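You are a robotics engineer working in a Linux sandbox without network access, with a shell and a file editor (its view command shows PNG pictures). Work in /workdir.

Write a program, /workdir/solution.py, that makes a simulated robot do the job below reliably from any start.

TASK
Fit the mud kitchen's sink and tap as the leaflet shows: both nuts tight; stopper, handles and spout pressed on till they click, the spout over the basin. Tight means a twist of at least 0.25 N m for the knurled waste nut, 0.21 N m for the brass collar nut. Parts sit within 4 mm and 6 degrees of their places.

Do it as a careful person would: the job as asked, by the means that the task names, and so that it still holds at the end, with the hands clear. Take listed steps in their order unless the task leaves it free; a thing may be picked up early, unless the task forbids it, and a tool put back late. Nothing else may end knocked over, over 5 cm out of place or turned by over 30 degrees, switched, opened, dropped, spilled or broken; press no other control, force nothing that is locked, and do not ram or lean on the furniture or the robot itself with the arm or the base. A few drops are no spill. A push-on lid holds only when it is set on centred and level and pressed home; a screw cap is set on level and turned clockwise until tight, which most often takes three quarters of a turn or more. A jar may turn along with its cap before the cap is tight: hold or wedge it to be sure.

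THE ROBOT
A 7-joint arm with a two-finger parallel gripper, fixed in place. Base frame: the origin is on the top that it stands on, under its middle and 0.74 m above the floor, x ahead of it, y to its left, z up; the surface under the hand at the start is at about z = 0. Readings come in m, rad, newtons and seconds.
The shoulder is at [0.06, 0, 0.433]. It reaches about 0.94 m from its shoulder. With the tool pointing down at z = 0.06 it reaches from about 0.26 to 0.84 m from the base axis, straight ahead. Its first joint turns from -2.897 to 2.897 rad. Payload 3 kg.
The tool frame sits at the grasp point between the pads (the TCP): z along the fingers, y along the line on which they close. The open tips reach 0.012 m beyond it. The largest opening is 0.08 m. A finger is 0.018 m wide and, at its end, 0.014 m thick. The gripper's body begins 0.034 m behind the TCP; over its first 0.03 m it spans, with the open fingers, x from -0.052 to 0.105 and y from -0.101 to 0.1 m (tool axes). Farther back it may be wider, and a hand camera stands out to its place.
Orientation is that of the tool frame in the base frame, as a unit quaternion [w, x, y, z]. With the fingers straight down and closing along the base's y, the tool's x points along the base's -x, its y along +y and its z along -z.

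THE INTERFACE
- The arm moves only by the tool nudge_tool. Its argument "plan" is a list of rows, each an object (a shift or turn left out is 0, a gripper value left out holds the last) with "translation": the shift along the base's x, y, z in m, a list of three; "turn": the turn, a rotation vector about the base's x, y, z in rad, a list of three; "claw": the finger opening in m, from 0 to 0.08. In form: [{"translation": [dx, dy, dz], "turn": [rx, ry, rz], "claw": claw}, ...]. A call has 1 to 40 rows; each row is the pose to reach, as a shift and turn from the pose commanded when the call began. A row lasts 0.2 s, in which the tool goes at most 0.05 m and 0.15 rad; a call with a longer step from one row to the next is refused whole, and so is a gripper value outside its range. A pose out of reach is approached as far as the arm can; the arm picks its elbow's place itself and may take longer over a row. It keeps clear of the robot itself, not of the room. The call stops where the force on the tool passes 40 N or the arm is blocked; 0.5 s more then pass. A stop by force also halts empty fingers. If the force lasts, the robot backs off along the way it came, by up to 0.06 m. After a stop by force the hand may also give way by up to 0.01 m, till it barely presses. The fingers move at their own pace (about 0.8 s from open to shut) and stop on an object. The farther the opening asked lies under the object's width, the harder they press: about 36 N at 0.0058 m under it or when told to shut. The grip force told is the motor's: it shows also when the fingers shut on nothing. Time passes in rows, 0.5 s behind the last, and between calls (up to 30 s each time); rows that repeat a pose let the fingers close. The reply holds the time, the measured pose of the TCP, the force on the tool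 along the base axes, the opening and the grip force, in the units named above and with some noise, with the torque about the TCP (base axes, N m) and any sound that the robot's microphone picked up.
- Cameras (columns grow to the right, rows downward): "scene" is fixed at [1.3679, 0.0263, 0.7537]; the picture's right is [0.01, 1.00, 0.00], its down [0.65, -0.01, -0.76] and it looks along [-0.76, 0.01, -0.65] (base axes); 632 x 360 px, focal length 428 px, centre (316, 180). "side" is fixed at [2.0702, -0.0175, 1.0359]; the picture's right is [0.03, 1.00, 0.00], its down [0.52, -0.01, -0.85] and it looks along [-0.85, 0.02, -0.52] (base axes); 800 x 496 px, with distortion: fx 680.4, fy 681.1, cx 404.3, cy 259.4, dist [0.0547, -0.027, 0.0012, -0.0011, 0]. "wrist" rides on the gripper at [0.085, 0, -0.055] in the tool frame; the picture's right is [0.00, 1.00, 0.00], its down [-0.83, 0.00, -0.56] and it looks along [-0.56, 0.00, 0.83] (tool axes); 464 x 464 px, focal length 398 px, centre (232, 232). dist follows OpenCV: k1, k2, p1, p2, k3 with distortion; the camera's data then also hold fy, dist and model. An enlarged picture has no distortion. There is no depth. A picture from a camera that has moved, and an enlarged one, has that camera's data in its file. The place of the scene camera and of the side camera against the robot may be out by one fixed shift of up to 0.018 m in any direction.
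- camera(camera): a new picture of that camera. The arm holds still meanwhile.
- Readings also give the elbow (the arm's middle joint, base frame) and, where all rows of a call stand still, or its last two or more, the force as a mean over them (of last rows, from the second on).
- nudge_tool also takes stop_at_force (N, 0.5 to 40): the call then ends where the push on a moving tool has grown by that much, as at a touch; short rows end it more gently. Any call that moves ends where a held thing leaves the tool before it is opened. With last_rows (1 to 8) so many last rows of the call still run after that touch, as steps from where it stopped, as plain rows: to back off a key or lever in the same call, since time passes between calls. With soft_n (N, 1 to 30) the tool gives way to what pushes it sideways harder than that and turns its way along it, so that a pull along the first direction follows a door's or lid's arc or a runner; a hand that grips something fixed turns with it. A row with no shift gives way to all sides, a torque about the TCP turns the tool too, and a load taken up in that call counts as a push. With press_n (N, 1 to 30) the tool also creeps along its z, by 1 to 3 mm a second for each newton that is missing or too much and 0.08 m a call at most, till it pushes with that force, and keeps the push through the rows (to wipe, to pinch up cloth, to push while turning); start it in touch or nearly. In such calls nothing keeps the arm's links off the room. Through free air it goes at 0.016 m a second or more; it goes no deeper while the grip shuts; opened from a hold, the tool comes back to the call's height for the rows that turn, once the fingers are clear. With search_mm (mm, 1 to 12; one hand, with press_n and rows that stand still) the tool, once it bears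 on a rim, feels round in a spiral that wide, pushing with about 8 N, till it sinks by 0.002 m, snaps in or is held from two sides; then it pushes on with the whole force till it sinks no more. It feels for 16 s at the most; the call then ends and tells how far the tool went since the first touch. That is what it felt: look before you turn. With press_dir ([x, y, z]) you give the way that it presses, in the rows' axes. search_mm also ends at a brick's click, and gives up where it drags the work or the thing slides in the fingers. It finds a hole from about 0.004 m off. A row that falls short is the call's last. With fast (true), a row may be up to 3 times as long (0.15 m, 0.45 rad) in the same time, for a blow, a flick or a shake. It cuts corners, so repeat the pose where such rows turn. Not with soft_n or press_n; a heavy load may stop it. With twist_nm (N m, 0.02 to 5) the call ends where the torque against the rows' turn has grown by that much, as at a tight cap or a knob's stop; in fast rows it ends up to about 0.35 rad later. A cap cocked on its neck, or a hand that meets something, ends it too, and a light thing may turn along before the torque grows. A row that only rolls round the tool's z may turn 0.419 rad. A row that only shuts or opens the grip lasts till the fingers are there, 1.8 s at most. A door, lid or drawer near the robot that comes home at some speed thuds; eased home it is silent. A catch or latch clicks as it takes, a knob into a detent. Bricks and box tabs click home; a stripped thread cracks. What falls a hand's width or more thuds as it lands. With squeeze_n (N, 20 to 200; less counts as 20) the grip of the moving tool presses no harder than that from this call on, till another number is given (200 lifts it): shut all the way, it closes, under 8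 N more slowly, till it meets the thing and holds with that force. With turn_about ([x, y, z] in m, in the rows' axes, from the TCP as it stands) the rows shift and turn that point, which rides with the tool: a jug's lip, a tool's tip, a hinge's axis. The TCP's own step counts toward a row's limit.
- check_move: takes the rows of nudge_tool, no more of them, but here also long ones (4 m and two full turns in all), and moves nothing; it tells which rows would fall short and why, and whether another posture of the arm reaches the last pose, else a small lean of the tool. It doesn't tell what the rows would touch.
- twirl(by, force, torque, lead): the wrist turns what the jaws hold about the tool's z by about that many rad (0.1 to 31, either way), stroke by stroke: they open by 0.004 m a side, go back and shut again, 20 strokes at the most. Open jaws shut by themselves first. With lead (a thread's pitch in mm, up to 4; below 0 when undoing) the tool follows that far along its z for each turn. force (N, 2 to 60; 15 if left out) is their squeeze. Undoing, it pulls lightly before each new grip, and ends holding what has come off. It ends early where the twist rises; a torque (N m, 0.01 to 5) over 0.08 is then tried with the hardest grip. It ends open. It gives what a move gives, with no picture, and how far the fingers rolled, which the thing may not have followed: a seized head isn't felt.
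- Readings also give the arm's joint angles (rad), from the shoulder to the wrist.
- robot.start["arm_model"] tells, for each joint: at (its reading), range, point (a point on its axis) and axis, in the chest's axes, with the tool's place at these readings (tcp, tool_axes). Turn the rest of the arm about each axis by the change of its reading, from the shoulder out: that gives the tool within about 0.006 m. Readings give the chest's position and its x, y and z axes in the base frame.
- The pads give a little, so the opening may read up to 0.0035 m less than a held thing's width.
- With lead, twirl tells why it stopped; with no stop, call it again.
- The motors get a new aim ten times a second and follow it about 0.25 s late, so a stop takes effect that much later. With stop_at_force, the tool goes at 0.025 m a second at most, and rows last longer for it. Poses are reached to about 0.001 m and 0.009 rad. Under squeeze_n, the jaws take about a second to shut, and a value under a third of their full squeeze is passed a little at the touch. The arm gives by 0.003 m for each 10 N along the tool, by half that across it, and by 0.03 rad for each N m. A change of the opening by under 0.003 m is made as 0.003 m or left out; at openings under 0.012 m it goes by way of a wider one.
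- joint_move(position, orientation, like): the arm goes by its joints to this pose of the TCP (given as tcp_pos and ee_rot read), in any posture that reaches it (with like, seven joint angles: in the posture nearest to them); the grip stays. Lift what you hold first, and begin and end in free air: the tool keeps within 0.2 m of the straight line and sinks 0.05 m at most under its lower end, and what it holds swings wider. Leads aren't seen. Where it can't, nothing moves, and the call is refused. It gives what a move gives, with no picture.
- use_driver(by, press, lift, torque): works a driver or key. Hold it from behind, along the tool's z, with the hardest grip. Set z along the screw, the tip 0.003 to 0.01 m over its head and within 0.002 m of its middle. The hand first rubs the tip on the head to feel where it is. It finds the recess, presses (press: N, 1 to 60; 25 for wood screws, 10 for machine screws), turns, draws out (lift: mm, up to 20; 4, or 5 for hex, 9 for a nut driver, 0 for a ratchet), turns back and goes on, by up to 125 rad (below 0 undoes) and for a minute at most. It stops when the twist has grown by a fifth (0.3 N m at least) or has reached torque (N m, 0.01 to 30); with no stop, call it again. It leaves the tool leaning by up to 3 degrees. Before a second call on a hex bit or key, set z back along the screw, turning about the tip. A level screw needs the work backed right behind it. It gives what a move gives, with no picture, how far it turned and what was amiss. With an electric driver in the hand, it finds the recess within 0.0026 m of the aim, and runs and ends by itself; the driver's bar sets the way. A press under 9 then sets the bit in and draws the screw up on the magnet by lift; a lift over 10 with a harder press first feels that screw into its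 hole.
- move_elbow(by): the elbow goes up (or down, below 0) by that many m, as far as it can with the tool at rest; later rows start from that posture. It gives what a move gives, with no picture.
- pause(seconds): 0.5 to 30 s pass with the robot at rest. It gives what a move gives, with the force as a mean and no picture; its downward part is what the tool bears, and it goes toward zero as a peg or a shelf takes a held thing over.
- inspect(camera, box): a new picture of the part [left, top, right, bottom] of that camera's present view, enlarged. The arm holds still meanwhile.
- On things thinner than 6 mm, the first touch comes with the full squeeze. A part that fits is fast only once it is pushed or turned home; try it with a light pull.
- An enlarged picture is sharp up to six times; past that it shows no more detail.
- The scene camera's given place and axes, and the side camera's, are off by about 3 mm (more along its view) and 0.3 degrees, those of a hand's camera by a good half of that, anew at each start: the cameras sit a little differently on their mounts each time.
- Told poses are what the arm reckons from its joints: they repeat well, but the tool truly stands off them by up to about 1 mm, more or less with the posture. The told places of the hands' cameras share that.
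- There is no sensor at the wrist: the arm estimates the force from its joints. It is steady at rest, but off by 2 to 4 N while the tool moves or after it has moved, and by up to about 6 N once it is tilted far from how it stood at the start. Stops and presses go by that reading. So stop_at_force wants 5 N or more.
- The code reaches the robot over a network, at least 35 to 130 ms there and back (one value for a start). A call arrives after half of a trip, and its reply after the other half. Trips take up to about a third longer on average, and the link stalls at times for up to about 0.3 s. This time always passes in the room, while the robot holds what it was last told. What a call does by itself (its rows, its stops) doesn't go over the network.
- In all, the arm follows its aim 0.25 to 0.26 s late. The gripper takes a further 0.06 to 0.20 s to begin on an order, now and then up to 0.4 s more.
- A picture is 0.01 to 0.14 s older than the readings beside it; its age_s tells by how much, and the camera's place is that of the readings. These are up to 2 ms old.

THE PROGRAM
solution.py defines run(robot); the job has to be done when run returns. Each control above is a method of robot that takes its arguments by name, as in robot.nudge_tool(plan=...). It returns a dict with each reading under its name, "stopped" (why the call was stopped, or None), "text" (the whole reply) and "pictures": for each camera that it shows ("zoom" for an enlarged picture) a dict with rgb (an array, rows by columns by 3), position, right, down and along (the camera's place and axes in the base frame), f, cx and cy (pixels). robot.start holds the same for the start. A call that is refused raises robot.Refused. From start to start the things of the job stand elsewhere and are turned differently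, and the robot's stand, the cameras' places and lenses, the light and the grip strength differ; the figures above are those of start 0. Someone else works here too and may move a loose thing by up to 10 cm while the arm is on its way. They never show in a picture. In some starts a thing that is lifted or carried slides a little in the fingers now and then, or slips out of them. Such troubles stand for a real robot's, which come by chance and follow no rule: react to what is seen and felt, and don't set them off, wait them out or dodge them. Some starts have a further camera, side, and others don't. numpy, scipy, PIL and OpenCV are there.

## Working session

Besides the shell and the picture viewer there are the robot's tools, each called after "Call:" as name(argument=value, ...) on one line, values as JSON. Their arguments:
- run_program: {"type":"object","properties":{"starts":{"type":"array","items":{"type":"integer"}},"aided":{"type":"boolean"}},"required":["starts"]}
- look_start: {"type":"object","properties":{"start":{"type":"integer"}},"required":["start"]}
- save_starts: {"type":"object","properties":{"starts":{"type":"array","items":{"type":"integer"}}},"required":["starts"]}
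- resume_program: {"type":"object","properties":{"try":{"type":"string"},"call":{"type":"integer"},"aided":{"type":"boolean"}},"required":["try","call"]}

Start 0 reads:
clock: 0.0
tcp_pos: [0.357, 0.3476, 0.3149]
ee_rot: [0.0, 0.0, 1.0, 0.0]
wrist_force: [0.0, 0.0, 0.0]
moment: [0.0, 0.0, 0.0]
gripper_width: 0.08
grasp_force: 0.0
joint angles: [0.822, -0.091, 0.042, 2.512, 0.005, 0.721, 0.86]
elbow: [0.0941, 0.0411, 0.755]
chest position: [-0.0001, 0.0001, 0.4332]
chest axes: [[1.0, 0.0, 0.0], [0.0, 1.0, 0.0], [0.0, 0.0, 1.0]]
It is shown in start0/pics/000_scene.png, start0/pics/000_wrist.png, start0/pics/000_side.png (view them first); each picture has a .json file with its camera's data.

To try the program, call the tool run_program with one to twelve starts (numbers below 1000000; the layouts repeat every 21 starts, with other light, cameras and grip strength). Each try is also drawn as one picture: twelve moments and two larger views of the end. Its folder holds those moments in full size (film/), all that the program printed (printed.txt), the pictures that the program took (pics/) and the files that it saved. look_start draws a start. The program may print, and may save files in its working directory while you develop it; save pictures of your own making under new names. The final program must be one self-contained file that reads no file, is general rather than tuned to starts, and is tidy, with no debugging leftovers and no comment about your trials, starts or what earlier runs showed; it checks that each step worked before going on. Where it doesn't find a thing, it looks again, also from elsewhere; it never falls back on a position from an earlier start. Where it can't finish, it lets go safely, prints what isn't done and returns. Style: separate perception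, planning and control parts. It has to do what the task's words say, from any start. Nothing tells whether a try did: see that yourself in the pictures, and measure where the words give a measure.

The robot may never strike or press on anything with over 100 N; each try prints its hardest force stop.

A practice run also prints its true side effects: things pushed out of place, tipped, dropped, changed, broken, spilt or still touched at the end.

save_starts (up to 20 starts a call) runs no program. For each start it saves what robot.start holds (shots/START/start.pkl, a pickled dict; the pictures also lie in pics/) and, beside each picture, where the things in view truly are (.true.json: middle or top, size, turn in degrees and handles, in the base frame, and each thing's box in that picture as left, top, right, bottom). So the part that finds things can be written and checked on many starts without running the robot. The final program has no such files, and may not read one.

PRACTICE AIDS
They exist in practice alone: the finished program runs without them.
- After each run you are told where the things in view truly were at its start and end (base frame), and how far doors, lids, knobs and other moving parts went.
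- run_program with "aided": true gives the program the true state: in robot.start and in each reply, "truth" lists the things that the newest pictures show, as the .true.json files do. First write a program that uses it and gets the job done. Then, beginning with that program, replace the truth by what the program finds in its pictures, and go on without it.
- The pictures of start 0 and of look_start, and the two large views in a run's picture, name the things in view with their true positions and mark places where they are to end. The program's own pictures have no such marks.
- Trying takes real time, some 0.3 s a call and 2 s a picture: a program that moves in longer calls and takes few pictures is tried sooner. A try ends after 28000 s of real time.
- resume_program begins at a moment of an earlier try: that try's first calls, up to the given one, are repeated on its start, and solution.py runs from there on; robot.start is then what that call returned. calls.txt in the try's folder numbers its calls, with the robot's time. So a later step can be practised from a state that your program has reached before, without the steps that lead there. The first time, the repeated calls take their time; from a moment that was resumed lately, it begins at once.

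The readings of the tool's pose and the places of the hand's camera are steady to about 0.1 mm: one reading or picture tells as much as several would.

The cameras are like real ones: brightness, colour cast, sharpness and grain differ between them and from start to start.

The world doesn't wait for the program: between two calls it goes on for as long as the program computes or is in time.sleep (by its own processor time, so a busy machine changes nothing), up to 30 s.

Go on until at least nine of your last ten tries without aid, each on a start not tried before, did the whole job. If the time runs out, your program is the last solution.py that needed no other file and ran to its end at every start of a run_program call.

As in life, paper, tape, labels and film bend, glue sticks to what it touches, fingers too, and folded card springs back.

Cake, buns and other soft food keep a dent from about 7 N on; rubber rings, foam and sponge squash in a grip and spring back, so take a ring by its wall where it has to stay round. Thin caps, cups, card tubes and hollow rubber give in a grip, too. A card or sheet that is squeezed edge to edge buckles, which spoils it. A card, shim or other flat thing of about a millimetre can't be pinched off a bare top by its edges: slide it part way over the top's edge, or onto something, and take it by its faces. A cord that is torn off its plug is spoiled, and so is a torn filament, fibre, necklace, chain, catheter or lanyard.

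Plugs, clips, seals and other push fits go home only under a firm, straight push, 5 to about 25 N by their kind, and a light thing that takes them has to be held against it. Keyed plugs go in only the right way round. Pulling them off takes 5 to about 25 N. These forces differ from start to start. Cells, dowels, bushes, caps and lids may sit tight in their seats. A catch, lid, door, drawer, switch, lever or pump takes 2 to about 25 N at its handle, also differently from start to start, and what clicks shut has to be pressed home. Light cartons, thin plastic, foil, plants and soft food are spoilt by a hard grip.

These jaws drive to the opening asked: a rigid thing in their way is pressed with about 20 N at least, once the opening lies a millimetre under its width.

```bash
cd /workdir; ls -laR . | head -50; cat start0/pics/*.json; nproc; free -g; python3 -c "import sys,numpy,scipy,cv2,PIL;print(sys.version,numpy.__version__,scipy.__version__,cv2.__version__,PIL.__version__)"
```

```text
.:
total 16
drwxr-xr-x  4 agent agent 4096 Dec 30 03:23 .
drwxr-xr-x 22 root  root  4096 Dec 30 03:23 ..
drwxr-xr-x  2 agent agent 4096 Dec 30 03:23 pics
drwxr-xr-x  3 agent agent 4096 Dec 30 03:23 start0

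./pics:
total 8
drwxr-xr-x 2 agent agent 4096 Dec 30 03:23 .
drwxr-xr-x 4 agent agent 4096 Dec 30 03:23 ..

./start0:
total 12
drwxr-xr-x 3 agent agent 4096 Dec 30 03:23 .
drwxr-xr-x 4 agent agent 4096 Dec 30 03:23 ..
drwxr-xr-x 2 agent agent 4096 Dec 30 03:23 pics

./start0/pics:
total 1300
drwxr-xr-x 2 agent agent   4096 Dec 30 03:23 .
drwxr-xr-x 3 agent agent   4096 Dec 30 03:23 ..
-rw-r--r-- 1 agent agent    195 Jan  1  1970 000_scene.json
-rw-r--r-- 1 agent agent 382286 Jan  1  1970 000_scene.png
-rw-r--r-- 1 agent agent    276 Jan  1  1970 000_side.json
-rw-r--r-- 1 agent agent 625828 Jan  1  1970 000_side.png
-rw-r--r-- 1 agent agent    197 Jan  1  1970 000_wrist.json
-rw-r--r-- 1 agent agent 296997 Jan  1  1970 000_wrist.png
{"position": [1.3679, 0.0263, 0.7537], "right": [0.0131, 0.9999, 0.0], "down": [0.6471, -0.0085, -0.7624], "along": [-0.7623, 0.01, -0.6471], "f": 428.5, "cx": 316.0, "cy": 180.0, "age_s": 0.123}{"position": [2.0702, -0.0175, 1.0359], "right": [0.0279, 0.9996, 0.0], "down": [0.5206, -0.0145, -0.8537], "along": [-0.8533, 0.0238, -0.5208], "f": 680.4, "cx": 404.3, "cy": 259.4, "fy": 681.1, "dist": [0.0547, -0.027, 0.0012, -0.0011, 0], "model": "radial", "age_s": 0.116}{"position": [0.2731, 0.3474, 0.3705], "right": [-0.0002, 1.0, -0.0012], "down": [0.8267, 0.0009, 0.5625], "along": [0.5625, -0.0009, -0.8267], "f": 397.8, "cx": 232.0, "cy": 232.0, "age_s": 0.127}2
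               total        used        free      shared  buff/cache   available
Mem:               3           0           3           0           0           3
Swap:              0           0           0
3.13.15 (main, Aug  5 2026, 12:25:43) [GCC 15.3.0] 2.3.5 1.16.1 4.12.0 12.3.0
```

View /workdir/start0/pics/000_scene.png

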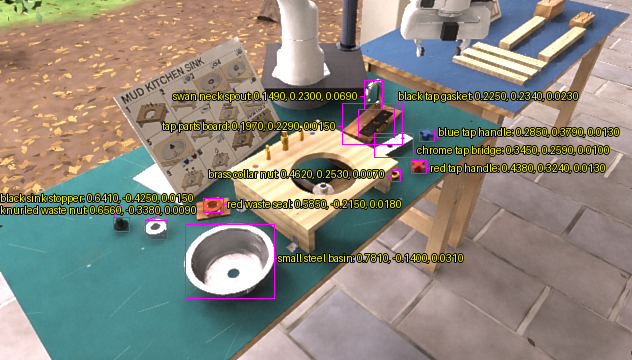

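View /workdir/start0/pics/000_wrist.png

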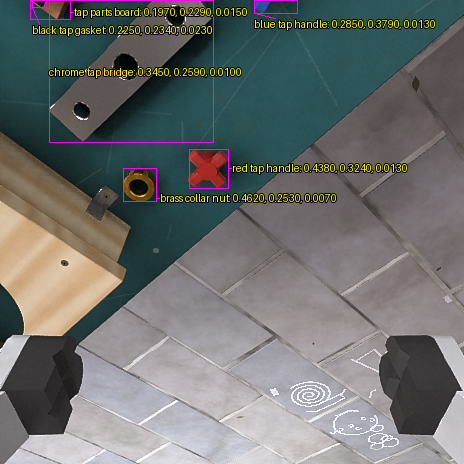

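View /workdir/start0/pics/000_side.png

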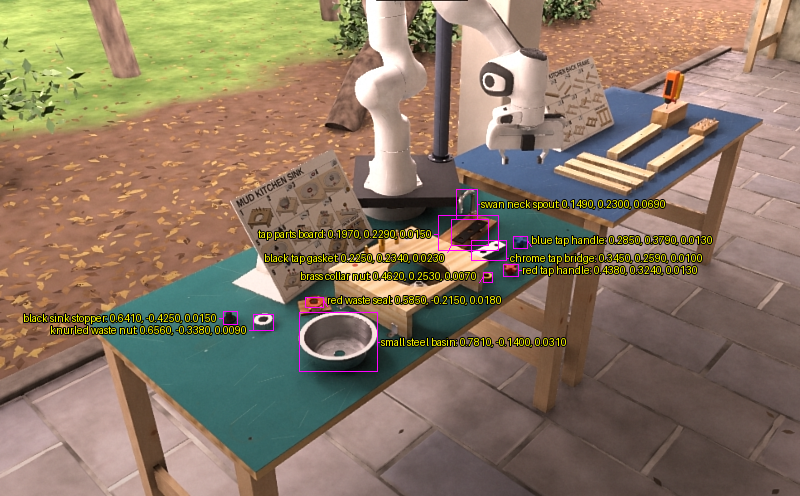

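Call:
save_starts(starts=[0,1,2,3,4,5,6,7,8,9,10,11,12,13,14,15,16,17,18,19])

```text
shots/0: start.pkl, pics/000_scene.true.json, pics/000_wrist.true.json, pics/000_side.true.json
shots/1: start.pkl, pics/000_scene.true.json, pics/000_wrist.true.json, pics/000_side.true.json
shots/2: start.pkl, pics/000_scene.true.json, pics/000_wrist.true.json, pics/000_side.true.json
shots/3: start.pkl, pics/000_scene.true.json, pics/000_wrist.true.json, pics/000_side.true.json
shots/4: start.pkl, pics/000_scene.true.json, pics/000_wrist.true.json, pics/000_side.true.json
shots/5: start.pkl, pics/000_scene.true.json, pics/000_wrist.true.json, pics/000_side.true.json
shots/6: start.pkl, pics/000_scene.true.json, pics/000_wrist.true.json, pics/000_side.true.json
shots/7: start.pkl, pics/000_scene.true.json, pics/000_wrist.true.json, pics/000_side.true.json
shots/8: start.pkl, pics/000_scene.true.json, pics/000_wrist.true.json, pics/000_side.true.json
shots/9: start.pkl, pics/000_scene.true.json, pics/000_wrist.true.json, pics/000_side.true.json
shots/10: start.pkl, pics/000_scene.true.json, pics/000_wrist.true.json, pics/000_side.true.json
shots/11: start.pkl, pics/000_scene.true.json, pics/000_wrist.true.json, pics/000_side.true.json
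shots/12: start.pkl, pics/000_scene.true.json, pics/000_wrist.true.json, pics/000_side.true.json
shots/13: start.pkl, pics/000_scene.true.json, pics/000_wrist.true.json, pics/000_side.true.json
shots/14: start.pkl, pics/000_scene.true.json, pics/000_wrist.true.json, pics/000_side.true.json
shots/15: start.pkl, pics/000_scene.true.json, pics/000_wrist.true.json, pics/000_side.true.json
shots/16: start.pkl, pics/000_scene.true.json, pics/000_wrist.true.json, pics/000_side.true.json
shots/17: start.pkl, pics/000_scene.true.json, pics/000_wrist.true.json, pics/000_side.true.json
shots/18: start.pkl, pics/000_scene.true.json, pics/000_wrist.true.json, pics/000_side.true.json
shots/19: start.pkl, pics/000_scene.true.json, pics/000_wrist.true.json, pics/000_side.true.json
```

```bash
cd /workdir; ls -R shots | head -40; cat shots/0/pics/*true.json | head -300
```

```text
shots:
0
1
10
11
12
13
14
15
16
17
18
19
2
3
4
5
6
7
8
9

shots/0:
pics
start.pkl

shots/0/pics:
000_scene.json
000_scene.png
000_scene.true.json
000_side.json
000_side.png
000_side.true.json
000_wrist.json
000_wrist.png
000_wrist.true.json

shots/1:
pics
start.pkl
{"time_s": 0.0, "things": [{"name": "small steel basin", "centre": [0.781, -0.14, 0.031], "size": [0.182, 0.182, 0.061], "yaw": 110.0, "tilt": 0, "foot_top_z": [0.0, 0.061], "box": [185, 224, 274, 298]}, {"name": "red waste seal", "centre": [0.585, -0.215, 0.018], "size": [0.048, 0.048, 0.004], "yaw": 102.0, "tilt": 0, "foot_top_z": [0.016, 0.02], "box": [203, 198, 223, 212]}, {"name": "black tap gasket", "centre": [0.225, 0.234, 0.023], "size": [0.16, 0.038, 0.005], "yaw": 144.0, "tilt": 0, "foot_top_z": [0.02, 0.025], "box": [358, 109, 394, 137]}, {"name": "chrome tap bridge", "centre": [0.345, 0.259, 0.01], "size": [0.16, 0.038, 0.02], "yaw": 130.0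, "tilt": 0, "foot_top_z": [0.0, 0.02], "box": [374, 133, 413, 157]}, {"name": "knurled waste nut", "centre": [0.656, -0.338, 0.009], "size": [0.046, 0.046, 0.018], "yaw": 125.0, "tilt": 0, "foot_top_z": [0.0, 0.018], "box": [145, 220, 167, 239]}, {"name": "black sink stopper", "centre": [0.641, -0.425, 0.015], "size": [0.034, 0.034, 0.029], "yaw": 119.0, "tilt": 0, "foot_top_z": [0.0, 0.029], "box": [113, 217, 129, 231]}, {"name": "brass collar nut", "centre": [0.462, 0.253, 0.007], "size": [0.032, 0.032, 0.013], "yaw": 104.0, "tilt": 0, "foot_top_z": [0.0, 0.013], "box": [391, 170, 400, 181]}, {"name": "red tap handle", "centre": [0.438, 0.324, 0.013], "size": [0.044, 0.044, 0.026], "yaw": 130.0, "tilt": 0, "foot_top_z": [0.0, 0.026], "box": [411, 160, 426, 173]}, {"name": "blue tap handle", "centre": [0.285, 0.379, 0.013], "size": [0.044, 0.044, 0.026], "yaw": 152.0, "tilt": 0, "foot_top_z": [0.0, 0.026], "box": [419, 129, 434, 141]}, {"name": "swan neck spout", "centre": [0.149, 0.23, 0.069], "size": [0.024, 0.107, 0.116], "yaw": 54.0, "tilt": 2, "foot_top_z": [0.01, 0.128], "box": [364, 80, 382, 109]}, {"name": "tap parts board", "centre": [0.197, 0.229, 0.015], "size": [0.21, 0.1, 0.03], "yaw": 144.0, "tilt": 0, "foot_top_z": [0.0, 0.031], "box": [342, 103, 402, 144]}]}{"time_s": 0.0, "things": [{"name": "small steel basin", "centre": [0.781, -0.14, 0.031], "size": [0.182, 0.182, 0.061], "yaw": 110.0, "tilt": 0, "foot_top_z": [0.0, 0.061], "box": [299, 312, 377, 371]}, {"name": "red waste seal", "centre": [0.585, -0.215, 0.018], "size": [0.048, 0.048, 0.004], "yaw": 102.0, "tilt": 0, "foot_top_z": [0.016, 0.02], "box": [305, 297, 323, 307]}, {"name": "black tap gasket", "centre": [0.225, 0.234, 0.023], "size": [0.16, 0.038, 0.005], "yaw": 144.0, "tilt": 0, "foot_top_z":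 [0.02, 0.025], "box": [451, 219, 488, 245]}, {"name": "chrome tap bridge", "centre": [0.345, 0.259, 0.01], "size": [0.16, 0.038, 0.02], "yaw": 130.0, "tilt": 0, "foot_top_z": [0.0, 0.02], "box": [471, 240, 506, 260]}, {"name": "knurled waste nut", "centre": [0.656, -0.338, 0.009], "size": [0.046, 0.046, 0.018], "yaw": 125.0, "tilt": 0, "foot_top_z": [0.0, 0.018], "box": [253, 314, 273, 330]}, {"name": "black sink stopper", "centre": [0.641, -0.425, 0.015], "size": [0.034, 0.034, 0.029], "yaw": 119.0, "tilt": 0, "foot_top_z": [0.0, 0.029], "box": [223, 311, 237, 324]}, {"name": "brass collar nut", "centre": [0.462, 0.253, 0.007], "size": [0.032, 0.032, 0.013], "yaw": 104.0, "tilt": 0, "foot_top_z": [0.0, 0.013], "box": [483, 272, 492, 282]}, {"name": "red tap handle", "centre": [0.438, 0.324, 0.013], "size": [0.044, 0.044, 0.026], "yaw": 130.0, "tilt": 0, "foot_top_z": [0.0, 0.026], "box": [503, 264, 518, 276]}, {"name": "blue tap handle", "centre": [0.285, 0.379, 0.013], "size": [0.044, 0.044, 0.026], "yaw": 152.0, "tilt": 0, "foot_top_z": [0.0, 0.026], "box": [513, 236, 527, 248]}, {"name": "swan neck spout", "centre": [0.149, 0.23, 0.069], "size": [0.024, 0.107, 0.116], "yaw": 54.0, "tilt": 2, "foot_top_z": [0.01, 0.128], "box": [456, 189, 477, 219]}, {"name": "tap parts board", "centre": [0.197, 0.229, 0.015], "size": [0.21, 0.1, 0.03], "yaw": 144.0, "tilt": 0, "foot_top_z": [0.0, 0.031], "box": [438, 215, 498, 250]}]}{"time_s": 0.0, "things": [{"name": "small steel basin", "centre": [0.781, -0.14, 0.031], "size": [0.182, 0.182, 0.061], "yaw": 110.0, "tilt": 0, "foot_top_z": [0.0, 0.061]}, {"name": "red waste seal", "centre": [0.585, -0.215, 0.018], "size": [0.048, 0.048, 0.004], "yaw": 102.0, "tilt": 0, "foot_top_z": [0.016, 0.02]}, {"name": "black tap gasket", "centre":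 [0.225, 0.234, 0.023], "size": [0.16, 0.038, 0.005], "yaw": 144.0, "tilt": 0, "foot_top_z": [0.02, 0.025], "box": [32, 0, 46, 7]}, {"name": "chrome tap bridge", "centre": [0.345, 0.259, 0.01], "size": [0.16, 0.038, 0.02], "yaw": 130.0, "tilt": 0, "foot_top_z": [0.0, 0.02], "box": [49, 0, 213, 142]}, {"name": "knurled waste nut", "centre": [0.656, -0.338, 0.009], "size": [0.046, 0.046, 0.018], "yaw": 125.0, "tilt": 0, "foot_top_z": [0.0, 0.018]}, {"name": "black sink stopper", "centre": [0.641, -0.425, 0.015], "size": [0.034, 0.034, 0.029], "yaw": 119.0, "tilt": 0, "foot_top_z": [0.0, 0.029]}, {"name": "brass collar nut", "centre": [0.462, 0.253, 0.007], "size": [0.032, 0.032, 0.013], "yaw": 104.0, "tilt": 0, "foot_top_z": [0.0, 0.013], "box": [123, 168, 156, 201]}, {"name": "red tap handle", "centre": [0.438, 0.324, 0.013], "size": [0.044, 0.044, 0.026], "yaw": 130.0, "tilt": 0, "foot_top_z": [0.0, 0.026], "box": [189, 149, 228, 188]}, {"name": "blue tap handle", "centre": [0.285, 0.379, 0.013], "size": [0.044, 0.044, 0.026], "yaw": 152.0, "tilt": 0, "foot_top_z": [0.0, 0.026], "box": [254, 0, 297, 13]}, {"name": "swan neck spout", "centre": [0.149, 0.23, 0.069], "size": [0.024, 0.107, 0.116], "yaw": 54.0, "tilt": 2, "foot_top_z": [0.01, 0.128]}, {"name": "tap parts board", "centre": [0.197, 0.229, 0.015], "size": [0.21, 0.1, 0.03], "yaw": 144.0, "tilt": 0, "foot_top_z": [0.0, 0.031], "box": [30, 0, 70, 19]}]}
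```

```bash
cd /workdir; cat > tools_show.py <<'E'
import pickle,json,sys,numpy as np
s=pickle.load(open('shots/0/start.pkl','rb'))
def d(x,p=''):
    if isinstance(x,dict):
        for k,v in x.items(): d(v,p+'/'+str(k))
    elif isinstance(x,np.ndarray) and x.size>20: print(p,x.shape,x.dtype)
    else: print(p,repr(x)[:1500])
d(s)
E
python3 tools_show.py
python3 - <<'E'
import json,pickle
for i in range(20):
    t=json.load(open(f'/workdir/shots/{i}/pics/000_scene.true.json'))
    s=pickle.load(open(f'/workdir/shots/{i}/start.pkl','rb'))
    print(i,s['tcp_pos'],list(s['pictures']),s['pictures']['scene']['position'],s['pictures']['scene']['f'],s['pictures']['wrist']['f'],s['pictures']['scene']['rgb'].shape,s['pictures']['wrist']['rgb'].shape)
    for x in t['things']: print('    ',x['name'],x['centre'],x['size'],x['yaw'],x['tilt'],x['foot_top_z'],{k:v for k,v in x.items() if k not in('name','centre','size','yaw','tilt','foot_top_z','box')}) if i<6 else None
E
```

```text
/stopped None
/text 'clock: 0.0\ntcp_pos: [0.357, 0.3476, 0.3149]\nee_rot: [0.0, 0.0, 1.0, 0.0]\nwrist_force: [0.0, 0.0, 0.0]\nmoment: [0.0, 0.0, 0.0]\ngripper_width: 0.08\ngrasp_force: 0.0\njoint angles: [0.822, -0.091, 0.042, 2.512, 0.005, 0.721, 0.86]\nelbow: [0.0941, 0.0411, 0.755]\nchest position: [-0.0001, 0.0001, 0.4332]\nchest axes: [[1.0, 0.0, 0.0], [0.0, 1.0, 0.0], [0.0, 0.0, 1.0]]'
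/clock 0.0
/tcp_pos [0.357, 0.3476, 0.3149]
/ee_rot [0.0, 0.0, 1.0, 0.0]
/wrist_force [0.0, 0.0, 0.0]
/moment [0.0, 0.0, 0.0]
/gripper_width 0.08
/grasp_force 0.0
/joint angles [0.822, -0.091, 0.042, 2.512, 0.005, 0.721, 0.86]
/elbow [0.0941, 0.0411, 0.755]
/chest position [-0.0001, 0.0001, 0.4332]
/chest axes [[1.0, 0.0, 0.0], [0.0, 1.0, 0.0], [0.0, 0.0, 1.0]]
/pictures/scene/position array([1.3679, 0.0263, 0.7537])
/pictures/scene/right array([0.0131, 0.9999, 0.    ])
/pictures/scene/down array([ 0.6471, -0.0085, -0.7624])
/pictures/scene/along array([-0.7623,  0.01  , -0.6471])
/pictures/scene/f 428.5
/pictures/scene/cx 316.0
/pictures/scene/cy 180.0
/pictures/scene/age_s 0.123
/pictures/scene/rgb (360, 632, 3) uint8
/pictures/wrist/position array([0.2731, 0.3474, 0.3705])
/pictures/wrist/right array([-2.0e-04,  1.0e+00, -1.2e-03])
/pictures/wrist/down array([0.8267, 0.0009, 0.5625])
/pictures/wrist/along array([ 0.5625, -0.0009, -0.8267])
/pictures/wrist/f 397.8
/pictures/wrist/cx 232.0
/pictures/wrist/cy 232.0
/pictures/wrist/age_s 0.127
/pictures/wrist/rgb (464, 464, 3) uint8
/pictures/side/position array([ 2.0702, -0.0175,  1.0359])
/pictures/side/right array([0.0279, 0.9996, 0.    ])
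/pictures/side/down array([ 0.5206, -0.0145, -0.8537])
/pictures/side/along array([-0.8533,  0.0238, -0.5208])
/pictures/side/f 680.4
/pictures/side/cx 404.3
/pictures/side/cy 259.4
/pictures/side/fy 681.1
/pictures/side/dist array([ 0.0547, -0.027 ,  0.0012, -0.0011,  0.    ])
/pictures/side/model 'radial'
/pictures/side/age_s 0.116
/pictures/side/rgb (496, 800, 3) uint8
/arm_model/at [0.8224, -0.09146, 0.04154, 2.51066, 0.00506, 0.72169, 0.85975]
/arm_model/range [[-2.86234, 2.86234], [-1.72788, 1.72788], [-2.86234, 2.86234], [0.10472, 3.03687], [-2.86234, 2.86234], [-0.57596, 3.12414], [-3.64774, 2.07694]]
/arm_model/point [[0.06, 0.0, 0.0], [0.06, 0.0, 0.0], [0.0404, -0.0211, 0.3147], [0.0937, 0.0413, 0.3222], [0.2995, 0.2808, 0.0887], [0.2995, 0.2808, 0.0887], [0.357, 0.3475, -0.0183]]
/arm_model/axis [[0.0, 0.0, 1.0], [-0.7328, 0.6804, 0.0], [-0.0621, -0.0669, 0.9958], [-0.7603, 0.6495, -0.0038], [0.4316, 0.5008, -0.7503], [-0.7578, 0.6524, -0.0004], [0.0007, 0.0002, -1.0]]
/arm_model/slides [False, False, False, False, False, False, False]
/arm_model/tcp [0.357, 0.3476, -0.1183]
/arm_model/tool_axes [[-1.0, -0.0002, -0.0007], [-0.0002, 1.0, 0.0002], [0.0007, 0.0002, -1.0]]
0 [0.357, 0.3476, 0.3149] ['scene', 'wrist', 'side'] [1.3679 0.0263 0.7537] 428.5 397.8 (360, 632, 3) (464, 464, 3)
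     small steel basin [0.781, -0.14, 0.031] [0.182, 0.182, 0.061] 110.0 0 [0.0, 0.061] {}
     red waste seal [0.585, -0.215, 0.018] [0.048, 0.048, 0.004] 102.0 0 [0.016, 0.02] {}
     black tap gasket [0.225, 0.234, 0.023] [0.16, 0.038, 0.005] 144.0 0 [0.02, 0.025] {}
     chrome tap bridge [0.345, 0.259, 0.01] [0.16, 0.038, 0.02] 130.0 0 [0.0, 0.02] {}
     knurled waste nut [0.656, -0.338, 0.009] [0.046, 0.046, 0.018] 125.0 0 [0.0, 0.018] {}
     black sink stopper [0.641, -0.425, 0.015] [0.034, 0.034, 0.029] 119.0 0 [0.0, 0.029] {}
     brass collar nut [0.462, 0.253, 0.007] [0.032, 0.032, 0.013] 104.0 0 [0.0, 0.013] {}
     red tap handle [0.438, 0.324, 0.013] [0.044, 0.044, 0.026] 130.0 0 [0.0, 0.026] {}
     blue tap handle [0.285, 0.379, 0.013] [0.044, 0.044, 0.026] 152.0 0 [0.0, 0.026] {}
     swan neck spout [0.149, 0.23, 0.069] [0.024, 0.107, 0.116] 54.0 2 [0.01, 0.128] {}
     tap parts board [0.197, 0.229, 0.015] [0.21, 0.1, 0.03] 144.0 0 [0.0, 0.031] {}
1 [0.2717, -0.3054, 0.3151] ['scene', 'wrist', 'side'] [ 1.0486 -1.0993  1.1655] 494.5 397.8 (360, 632, 3) (464, 464, 3)
     small steel basin [0.472, -0.658, 0.031] [0.182, 0.182, 0.061] 96.0 0 [0.0, 0.061] {}
     red waste seal [0.276, -0.578, 0.018] [0.048, 0.048, 0.004] 87.0 0 [0.016, 0.02] {}
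     black tap gasket [0.291, -0.041, 0.023] [0.16, 0.038, 0.005] 70.0 0 [0.02, 0.025] {}
     chrome tap bridge [0.432, -0.095, 0.01] [0.16, 0.038, 0.02] 93.0 0 [0.0, 0.02] {}
     knurled waste nut [0.304, -0.688, 0.009] [0.046, 0.046, 0.018] 89.0 0 [0.0, 0.018] {}
     black sink stopper [0.179, -0.765, 0.015] [0.034, 0.034, 0.029] 66.0 0 [0.0, 0.029] {}
     brass collar nut [0.564, -0.124, 0.007] [0.032, 0.032, 0.013] 97.0 0 [0.0, 0.013] {}
     red tap handle [0.507, -0.076, 0.013] [0.044, 0.044, 0.026] 86.0 0 [0.0, 0.026] {}
     blue tap handle [0.469, 0.054, 0.013] [0.044, 0.044, 0.026] 124.0 0 [0.0, 0.026] {}
     swan neck spout [0.266, 0.031, 0.069] [0.024, 0.107, 0.116] -20.0 2 [0.01, 0.128] {}
     leaflet [0.081, -0.482, 0.133] [0.42, 0.193, 0.265] 100.0 0 [0.0, 0.265] {}
     ribbed seal rest [0.276, -0.578, 0.008] [0.08, 0.06, 0.016] 87.0 0 [0.0, 0.016] {}
     tap parts board [0.278, -0.015, 0.015] [0.21, 0.1, 0.03] 70.0 0 [0.0, 0.031] {}
2 [0.521, -0.0102, 0.4074] ['scene', 'wrist', 'side'] [ 0.8062 -0.8079  0.9483] 360.1 397.8 (360, 632, 3) (464, 464, 3)
     small steel basin [0.455, -0.698, 0.031] [0.182, 0.182, 0.061] 82.0 0 [0.0, 0.061] {}
     red waste seal [0.259, -0.626, 0.018] [0.048, 0.048, 0.004] 97.0 0 [0.016, 0.02] {}
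     black tap gasket [0.31, -0.025, 0.023] [0.16, 0.038, 0.005] 89.0 0 [0.02, 0.025] {}
     chrome tap bridge [0.389, -0.038, 0.01] [0.16, 0.038, 0.02] 89.0 0 [0.0, 0.02] {}
     knurled waste nut [0.21, -0.712, 0.009] [0.046, 0.046, 0.018] 93.0 0 [0.0, 0.018] {}
     black sink stopper [0.266, -0.779, 0.015] [0.034, 0.034, 0.029] 58.0 0 [0.0, 0.029] {}
     brass collar nut [0.469, -0.094, 0.007] [0.032, 0.032, 0.013] 79.0 0 [0.0, 0.013] {}
     red tap handle [0.453, -0.027, 0.013] [0.044, 0.044, 0.026] 75.0 0 [0.0, 0.026] {}
     blue tap handle [0.527, 0.027, 0.013] [0.044, 0.044, 0.026] 116.0 0 [0.0, 0.026] {}
     swan neck spout [0.263, 0.036, 0.069] [0.024, 0.107, 0.116] -1.0 2 [0.01, 0.128] {}
3 [0.4032, 0.1479, 0.3934] ['scene', 'wrist', 'side'] [ 1.9719 -0.0438  1.1856] 494.5 397.8 (360, 632, 3) (464, 464, 3)
     small steel basin [0.859, -0.238, 0.031] [0.182, 0.182, 0.061] 123.0 0 [0.0, 0.061] {}
     red waste seal [0.679, -0.317, 0.018] [0.048, 0.048, 0.004] 125.0 0 [0.016, 0.02] {}
     black tap gasket [0.302, 0.146, 0.023] [0.16, 0.038, 0.005] 140.0 0 [0.02, 0.025] {}
     chrome tap bridge [0.407, 0.187, 0.01] [0.16, 0.038, 0.02] 141.0 0 [0.0, 0.02] {}
     knurled waste nut [0.608, -0.372, 0.009] [0.046, 0.046, 0.018] 102.0 0 [0.0, 0.018] {}
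     black sink stopper [0.795, -0.41, 0.015] [0.034, 0.034, 0.029] 138.0 0 [0.0, 0.029] {}
     brass collar nut [0.53, 0.168, 0.007] [0.032, 0.032, 0.013] 125.0 0 [0.0, 0.013] {}
     red tap handle [0.461, 0.255, 0.013] [0.044, 0.044, 0.026] 99.0 0 [0.0, 0.026] {}
     blue tap handle [0.399, 0.343, 0.013] [0.044, 0.044, 0.026] 159.0 0 [0.0, 0.026] {}
     swan neck spout [0.225, 0.146, 0.069] [0.024, 0.107, 0.116] 50.0 2 [0.01, 0.128] {}
     tap parts board [0.273, 0.143, 0.015] [0.21, 0.1, 0.03] 140.0 0 [0.0, 0.031] {}
4 [0.1935, -0.4276, 0.412] ['scene', 'wrist', 'side'] [0.683  0.2442 0.8815] 376.4 397.8 (360, 632, 3) (464, 464, 3)
     small steel basin [0.441, -0.761, 0.031] [0.182, 0.182, 0.061] 92.0 0 [0.0, 0.061] {}
     red waste seal [0.284, -0.643, 0.018] [0.048, 0.048, 0.004] 115.0 0 [0.016, 0.02] {}
     black tap gasket [0.294, -0.072, 0.023] [0.16, 0.038, 0.005] 87.0 0 [0.02, 0.025] {}
     chrome tap bridge [0.42, -0.143, 0.01] [0.16, 0.038, 0.02] 96.0 0 [0.0, 0.02] {}
     knurled waste nut [0.175, -0.677, 0.009] [0.046, 0.046, 0.018] 97.0 0 [0.0, 0.018] {}
     black sink stopper [0.262, -0.725, 0.015] [0.034, 0.034, 0.029] 89.0 0 [0.0, 0.029] {}
     brass collar nut [0.555, -0.215, 0.007] [0.032, 0.032, 0.013] 95.0 0 [0.0, 0.013] {}
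     red tap handle [0.505, -0.084, 0.013] [0.044, 0.044, 0.026] 67.0 0 [0.0, 0.026] {}
     blue tap handle [0.483, -0.008, 0.013] [0.044, 0.044, 0.026] 82.0 0 [0.0, 0.026] {}
     swan neck spout [0.249, -0.01, 0.069] [0.024, 0.107, 0.116] -3.0 2 [0.01, 0.128] {}
     leaflet [0.074, -0.39, 0.133] [0.42, 0.193, 0.265] 91.0 0 [0.0, 0.265] {}
5 [0.3955, 0.3691, 0.3902] ['scene', 'wrist', 'side'] [ 1.2198 -0.1133  0.898 ] 370.0 397.8 (360, 632, 3) (464, 464, 3)
     small steel basin [0.809, -0.123, 0.031] [0.182, 0.182, 0.061] 140.0 0 [0.0, 0.061] {}
     red waste seal [0.63, -0.234, 0.018] [0.048, 0.048, 0.004] 142.0 0 [0.016, 0.02] {}
     black tap gasket [0.276, 0.191, 0.023] [0.16, 0.038, 0.005] 137.0 0 [0.02, 0.025] {}
     chrome tap bridge [0.348, 0.246, 0.01] [0.16, 0.038, 0.02] 128.0 0 [0.0, 0.02] {}
     knurled waste nut [0.611, -0.369, 0.009] [0.046, 0.046, 0.018] 125.0 0 [0.0, 0.018] {}
     black sink stopper [0.834, -0.338, 0.015] [0.034, 0.034, 0.029] 131.0 0 [0.0, 0.029] {}
     brass collar nut [0.51, 0.267, 0.007] [0.032, 0.032, 0.013] 162.0 0 [0.0, 0.013] {}
     red tap handle [0.419, 0.359, 0.013] [0.044, 0.044, 0.026] 107.0 0 [0.0, 0.026] {}
     blue tap handle [0.321, 0.379, 0.013] [0.044, 0.044, 0.026] 179.0 0 [0.0, 0.026] {}
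     swan neck spout [0.2, 0.195, 0.069] [0.024, 0.107, 0.116] 47.0 2 [0.01, 0.128] {}
     tap parts board [0.247, 0.189, 0.015] [0.21, 0.1, 0.03] 137.0 0 [0.0, 0.031] {}
6 [0.3289, -0.3564, 0.3813] ['scene', 'wrist', 'side'] [ 0.8712 -0.7449  0.9001] 384.1 397.8 (360, 632, 3) (464, 464, 3)
7 [0.4478, 0.1877, 0.3828] ['scene', 'wrist', 'side'] [ 1.0458 -0.201   0.9981] 375.4 397.8 (360, 632, 3) (464, 464, 3)
8 [0.4771, 0.0878, 0.3425] ['scene', 'wrist', 'side'] [0.8649 1.0565 0.7088] 426.1 397.8 (360, 632, 3) (464, 464, 3)
9 [0.3509, -0.3619, 0.3437] ['scene', 'wrist', 'side'] [0.8393 0.3776 0.6566] 418.3 397.8 (360, 632, 3) (464, 464, 3)
10 [0.1044, 0.4414, 0.4093] ['scene', 'wrist', 'side'] [-0.4444  0.9169  1.0026] 494.5 397.8 (360, 632, 3) (464, 464, 3)
11 [0.2873, 0.4498, 0.3141] ['scene', 'wrist', 'side'] [1.1298 0.8704 1.2788] 494.5 397.8 (360, 632, 3) (464, 464, 3)
12 [0.549, 0.0228, 0.3952] ['scene', 'wrist', 'side'] [-0.1708  0.5267  0.9236] 325.0 397.8 (360, 632, 3) (464, 464, 3)
13 [0.088, 0.4383, 0.3856] ['scene', 'wrist', 'side'] [0.0121 0.9464 0.8684] 389.1 397.8 (360, 632, 3) (464, 464, 3)
14 [0.4333, 0.0102, 0.33] ['scene', 'wrist', 'side'] [-0.2024  0.4892  0.8815] 351.4 397.8 (360, 632, 3) (464, 464, 3)
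15 [0.4725, -0.1106, 0.3165] ['scene', 'wrist', 'side'] [0.5506 0.7769 0.7875] 408.8 397.8 (360, 632, 3) (464, 464, 3)
16 [0.4433, -0.1978, 0.4103] ['scene', 'wrist', 'side'] [1.0232 0.243  0.6723] 403.4 397.8 (360, 632, 3) (464, 464, 3)
17 [0.4563, -0.125, 0.3833] ['scene', 'wrist', 'side'] [0.0518 0.6185 0.9797] 337.5 397.8 (360, 632, 3) (464, 464, 3)
18 [0.4311, -0.2167, 0.3183] ['scene', 'wrist', 'side'] [ 0.9069 -1.1965  1.1646] 494.5 397.8 (360, 632, 3) (464, 464, 3)
19 [0.4668, -0.0507, 0.3283] ['scene', 'wrist', 'side'] [1.0686 0.3143 1.1041] 494.5 397.8 (360, 632, 3) (464, 464, 3)
```

```bash
cd /workdir; python3 - <<'E'
import pickle,numpy as np,cv2
ims=[]
for i in range(20):
    s=pickle.load(open(f'shots/{i}/start.pkl','rb'))
    im=s['pictures']['scene']['rgb'].copy()
    cv2.putText(im,str(i),(5,25),0,0.9,(255,255,0),2)
    ims.append(im)
for k in range(2):
    sub=ims[k*10:k*10+10]+[np.zeros_like(ims[0])]*2
    m=np.vstack([np.hstack(sub[r*3:r*3+3]) for r in range(4)])
    cv2.imwrite(f'm_scene{k}.png',m[...,::-1])
E
```

```text
(no output)
```

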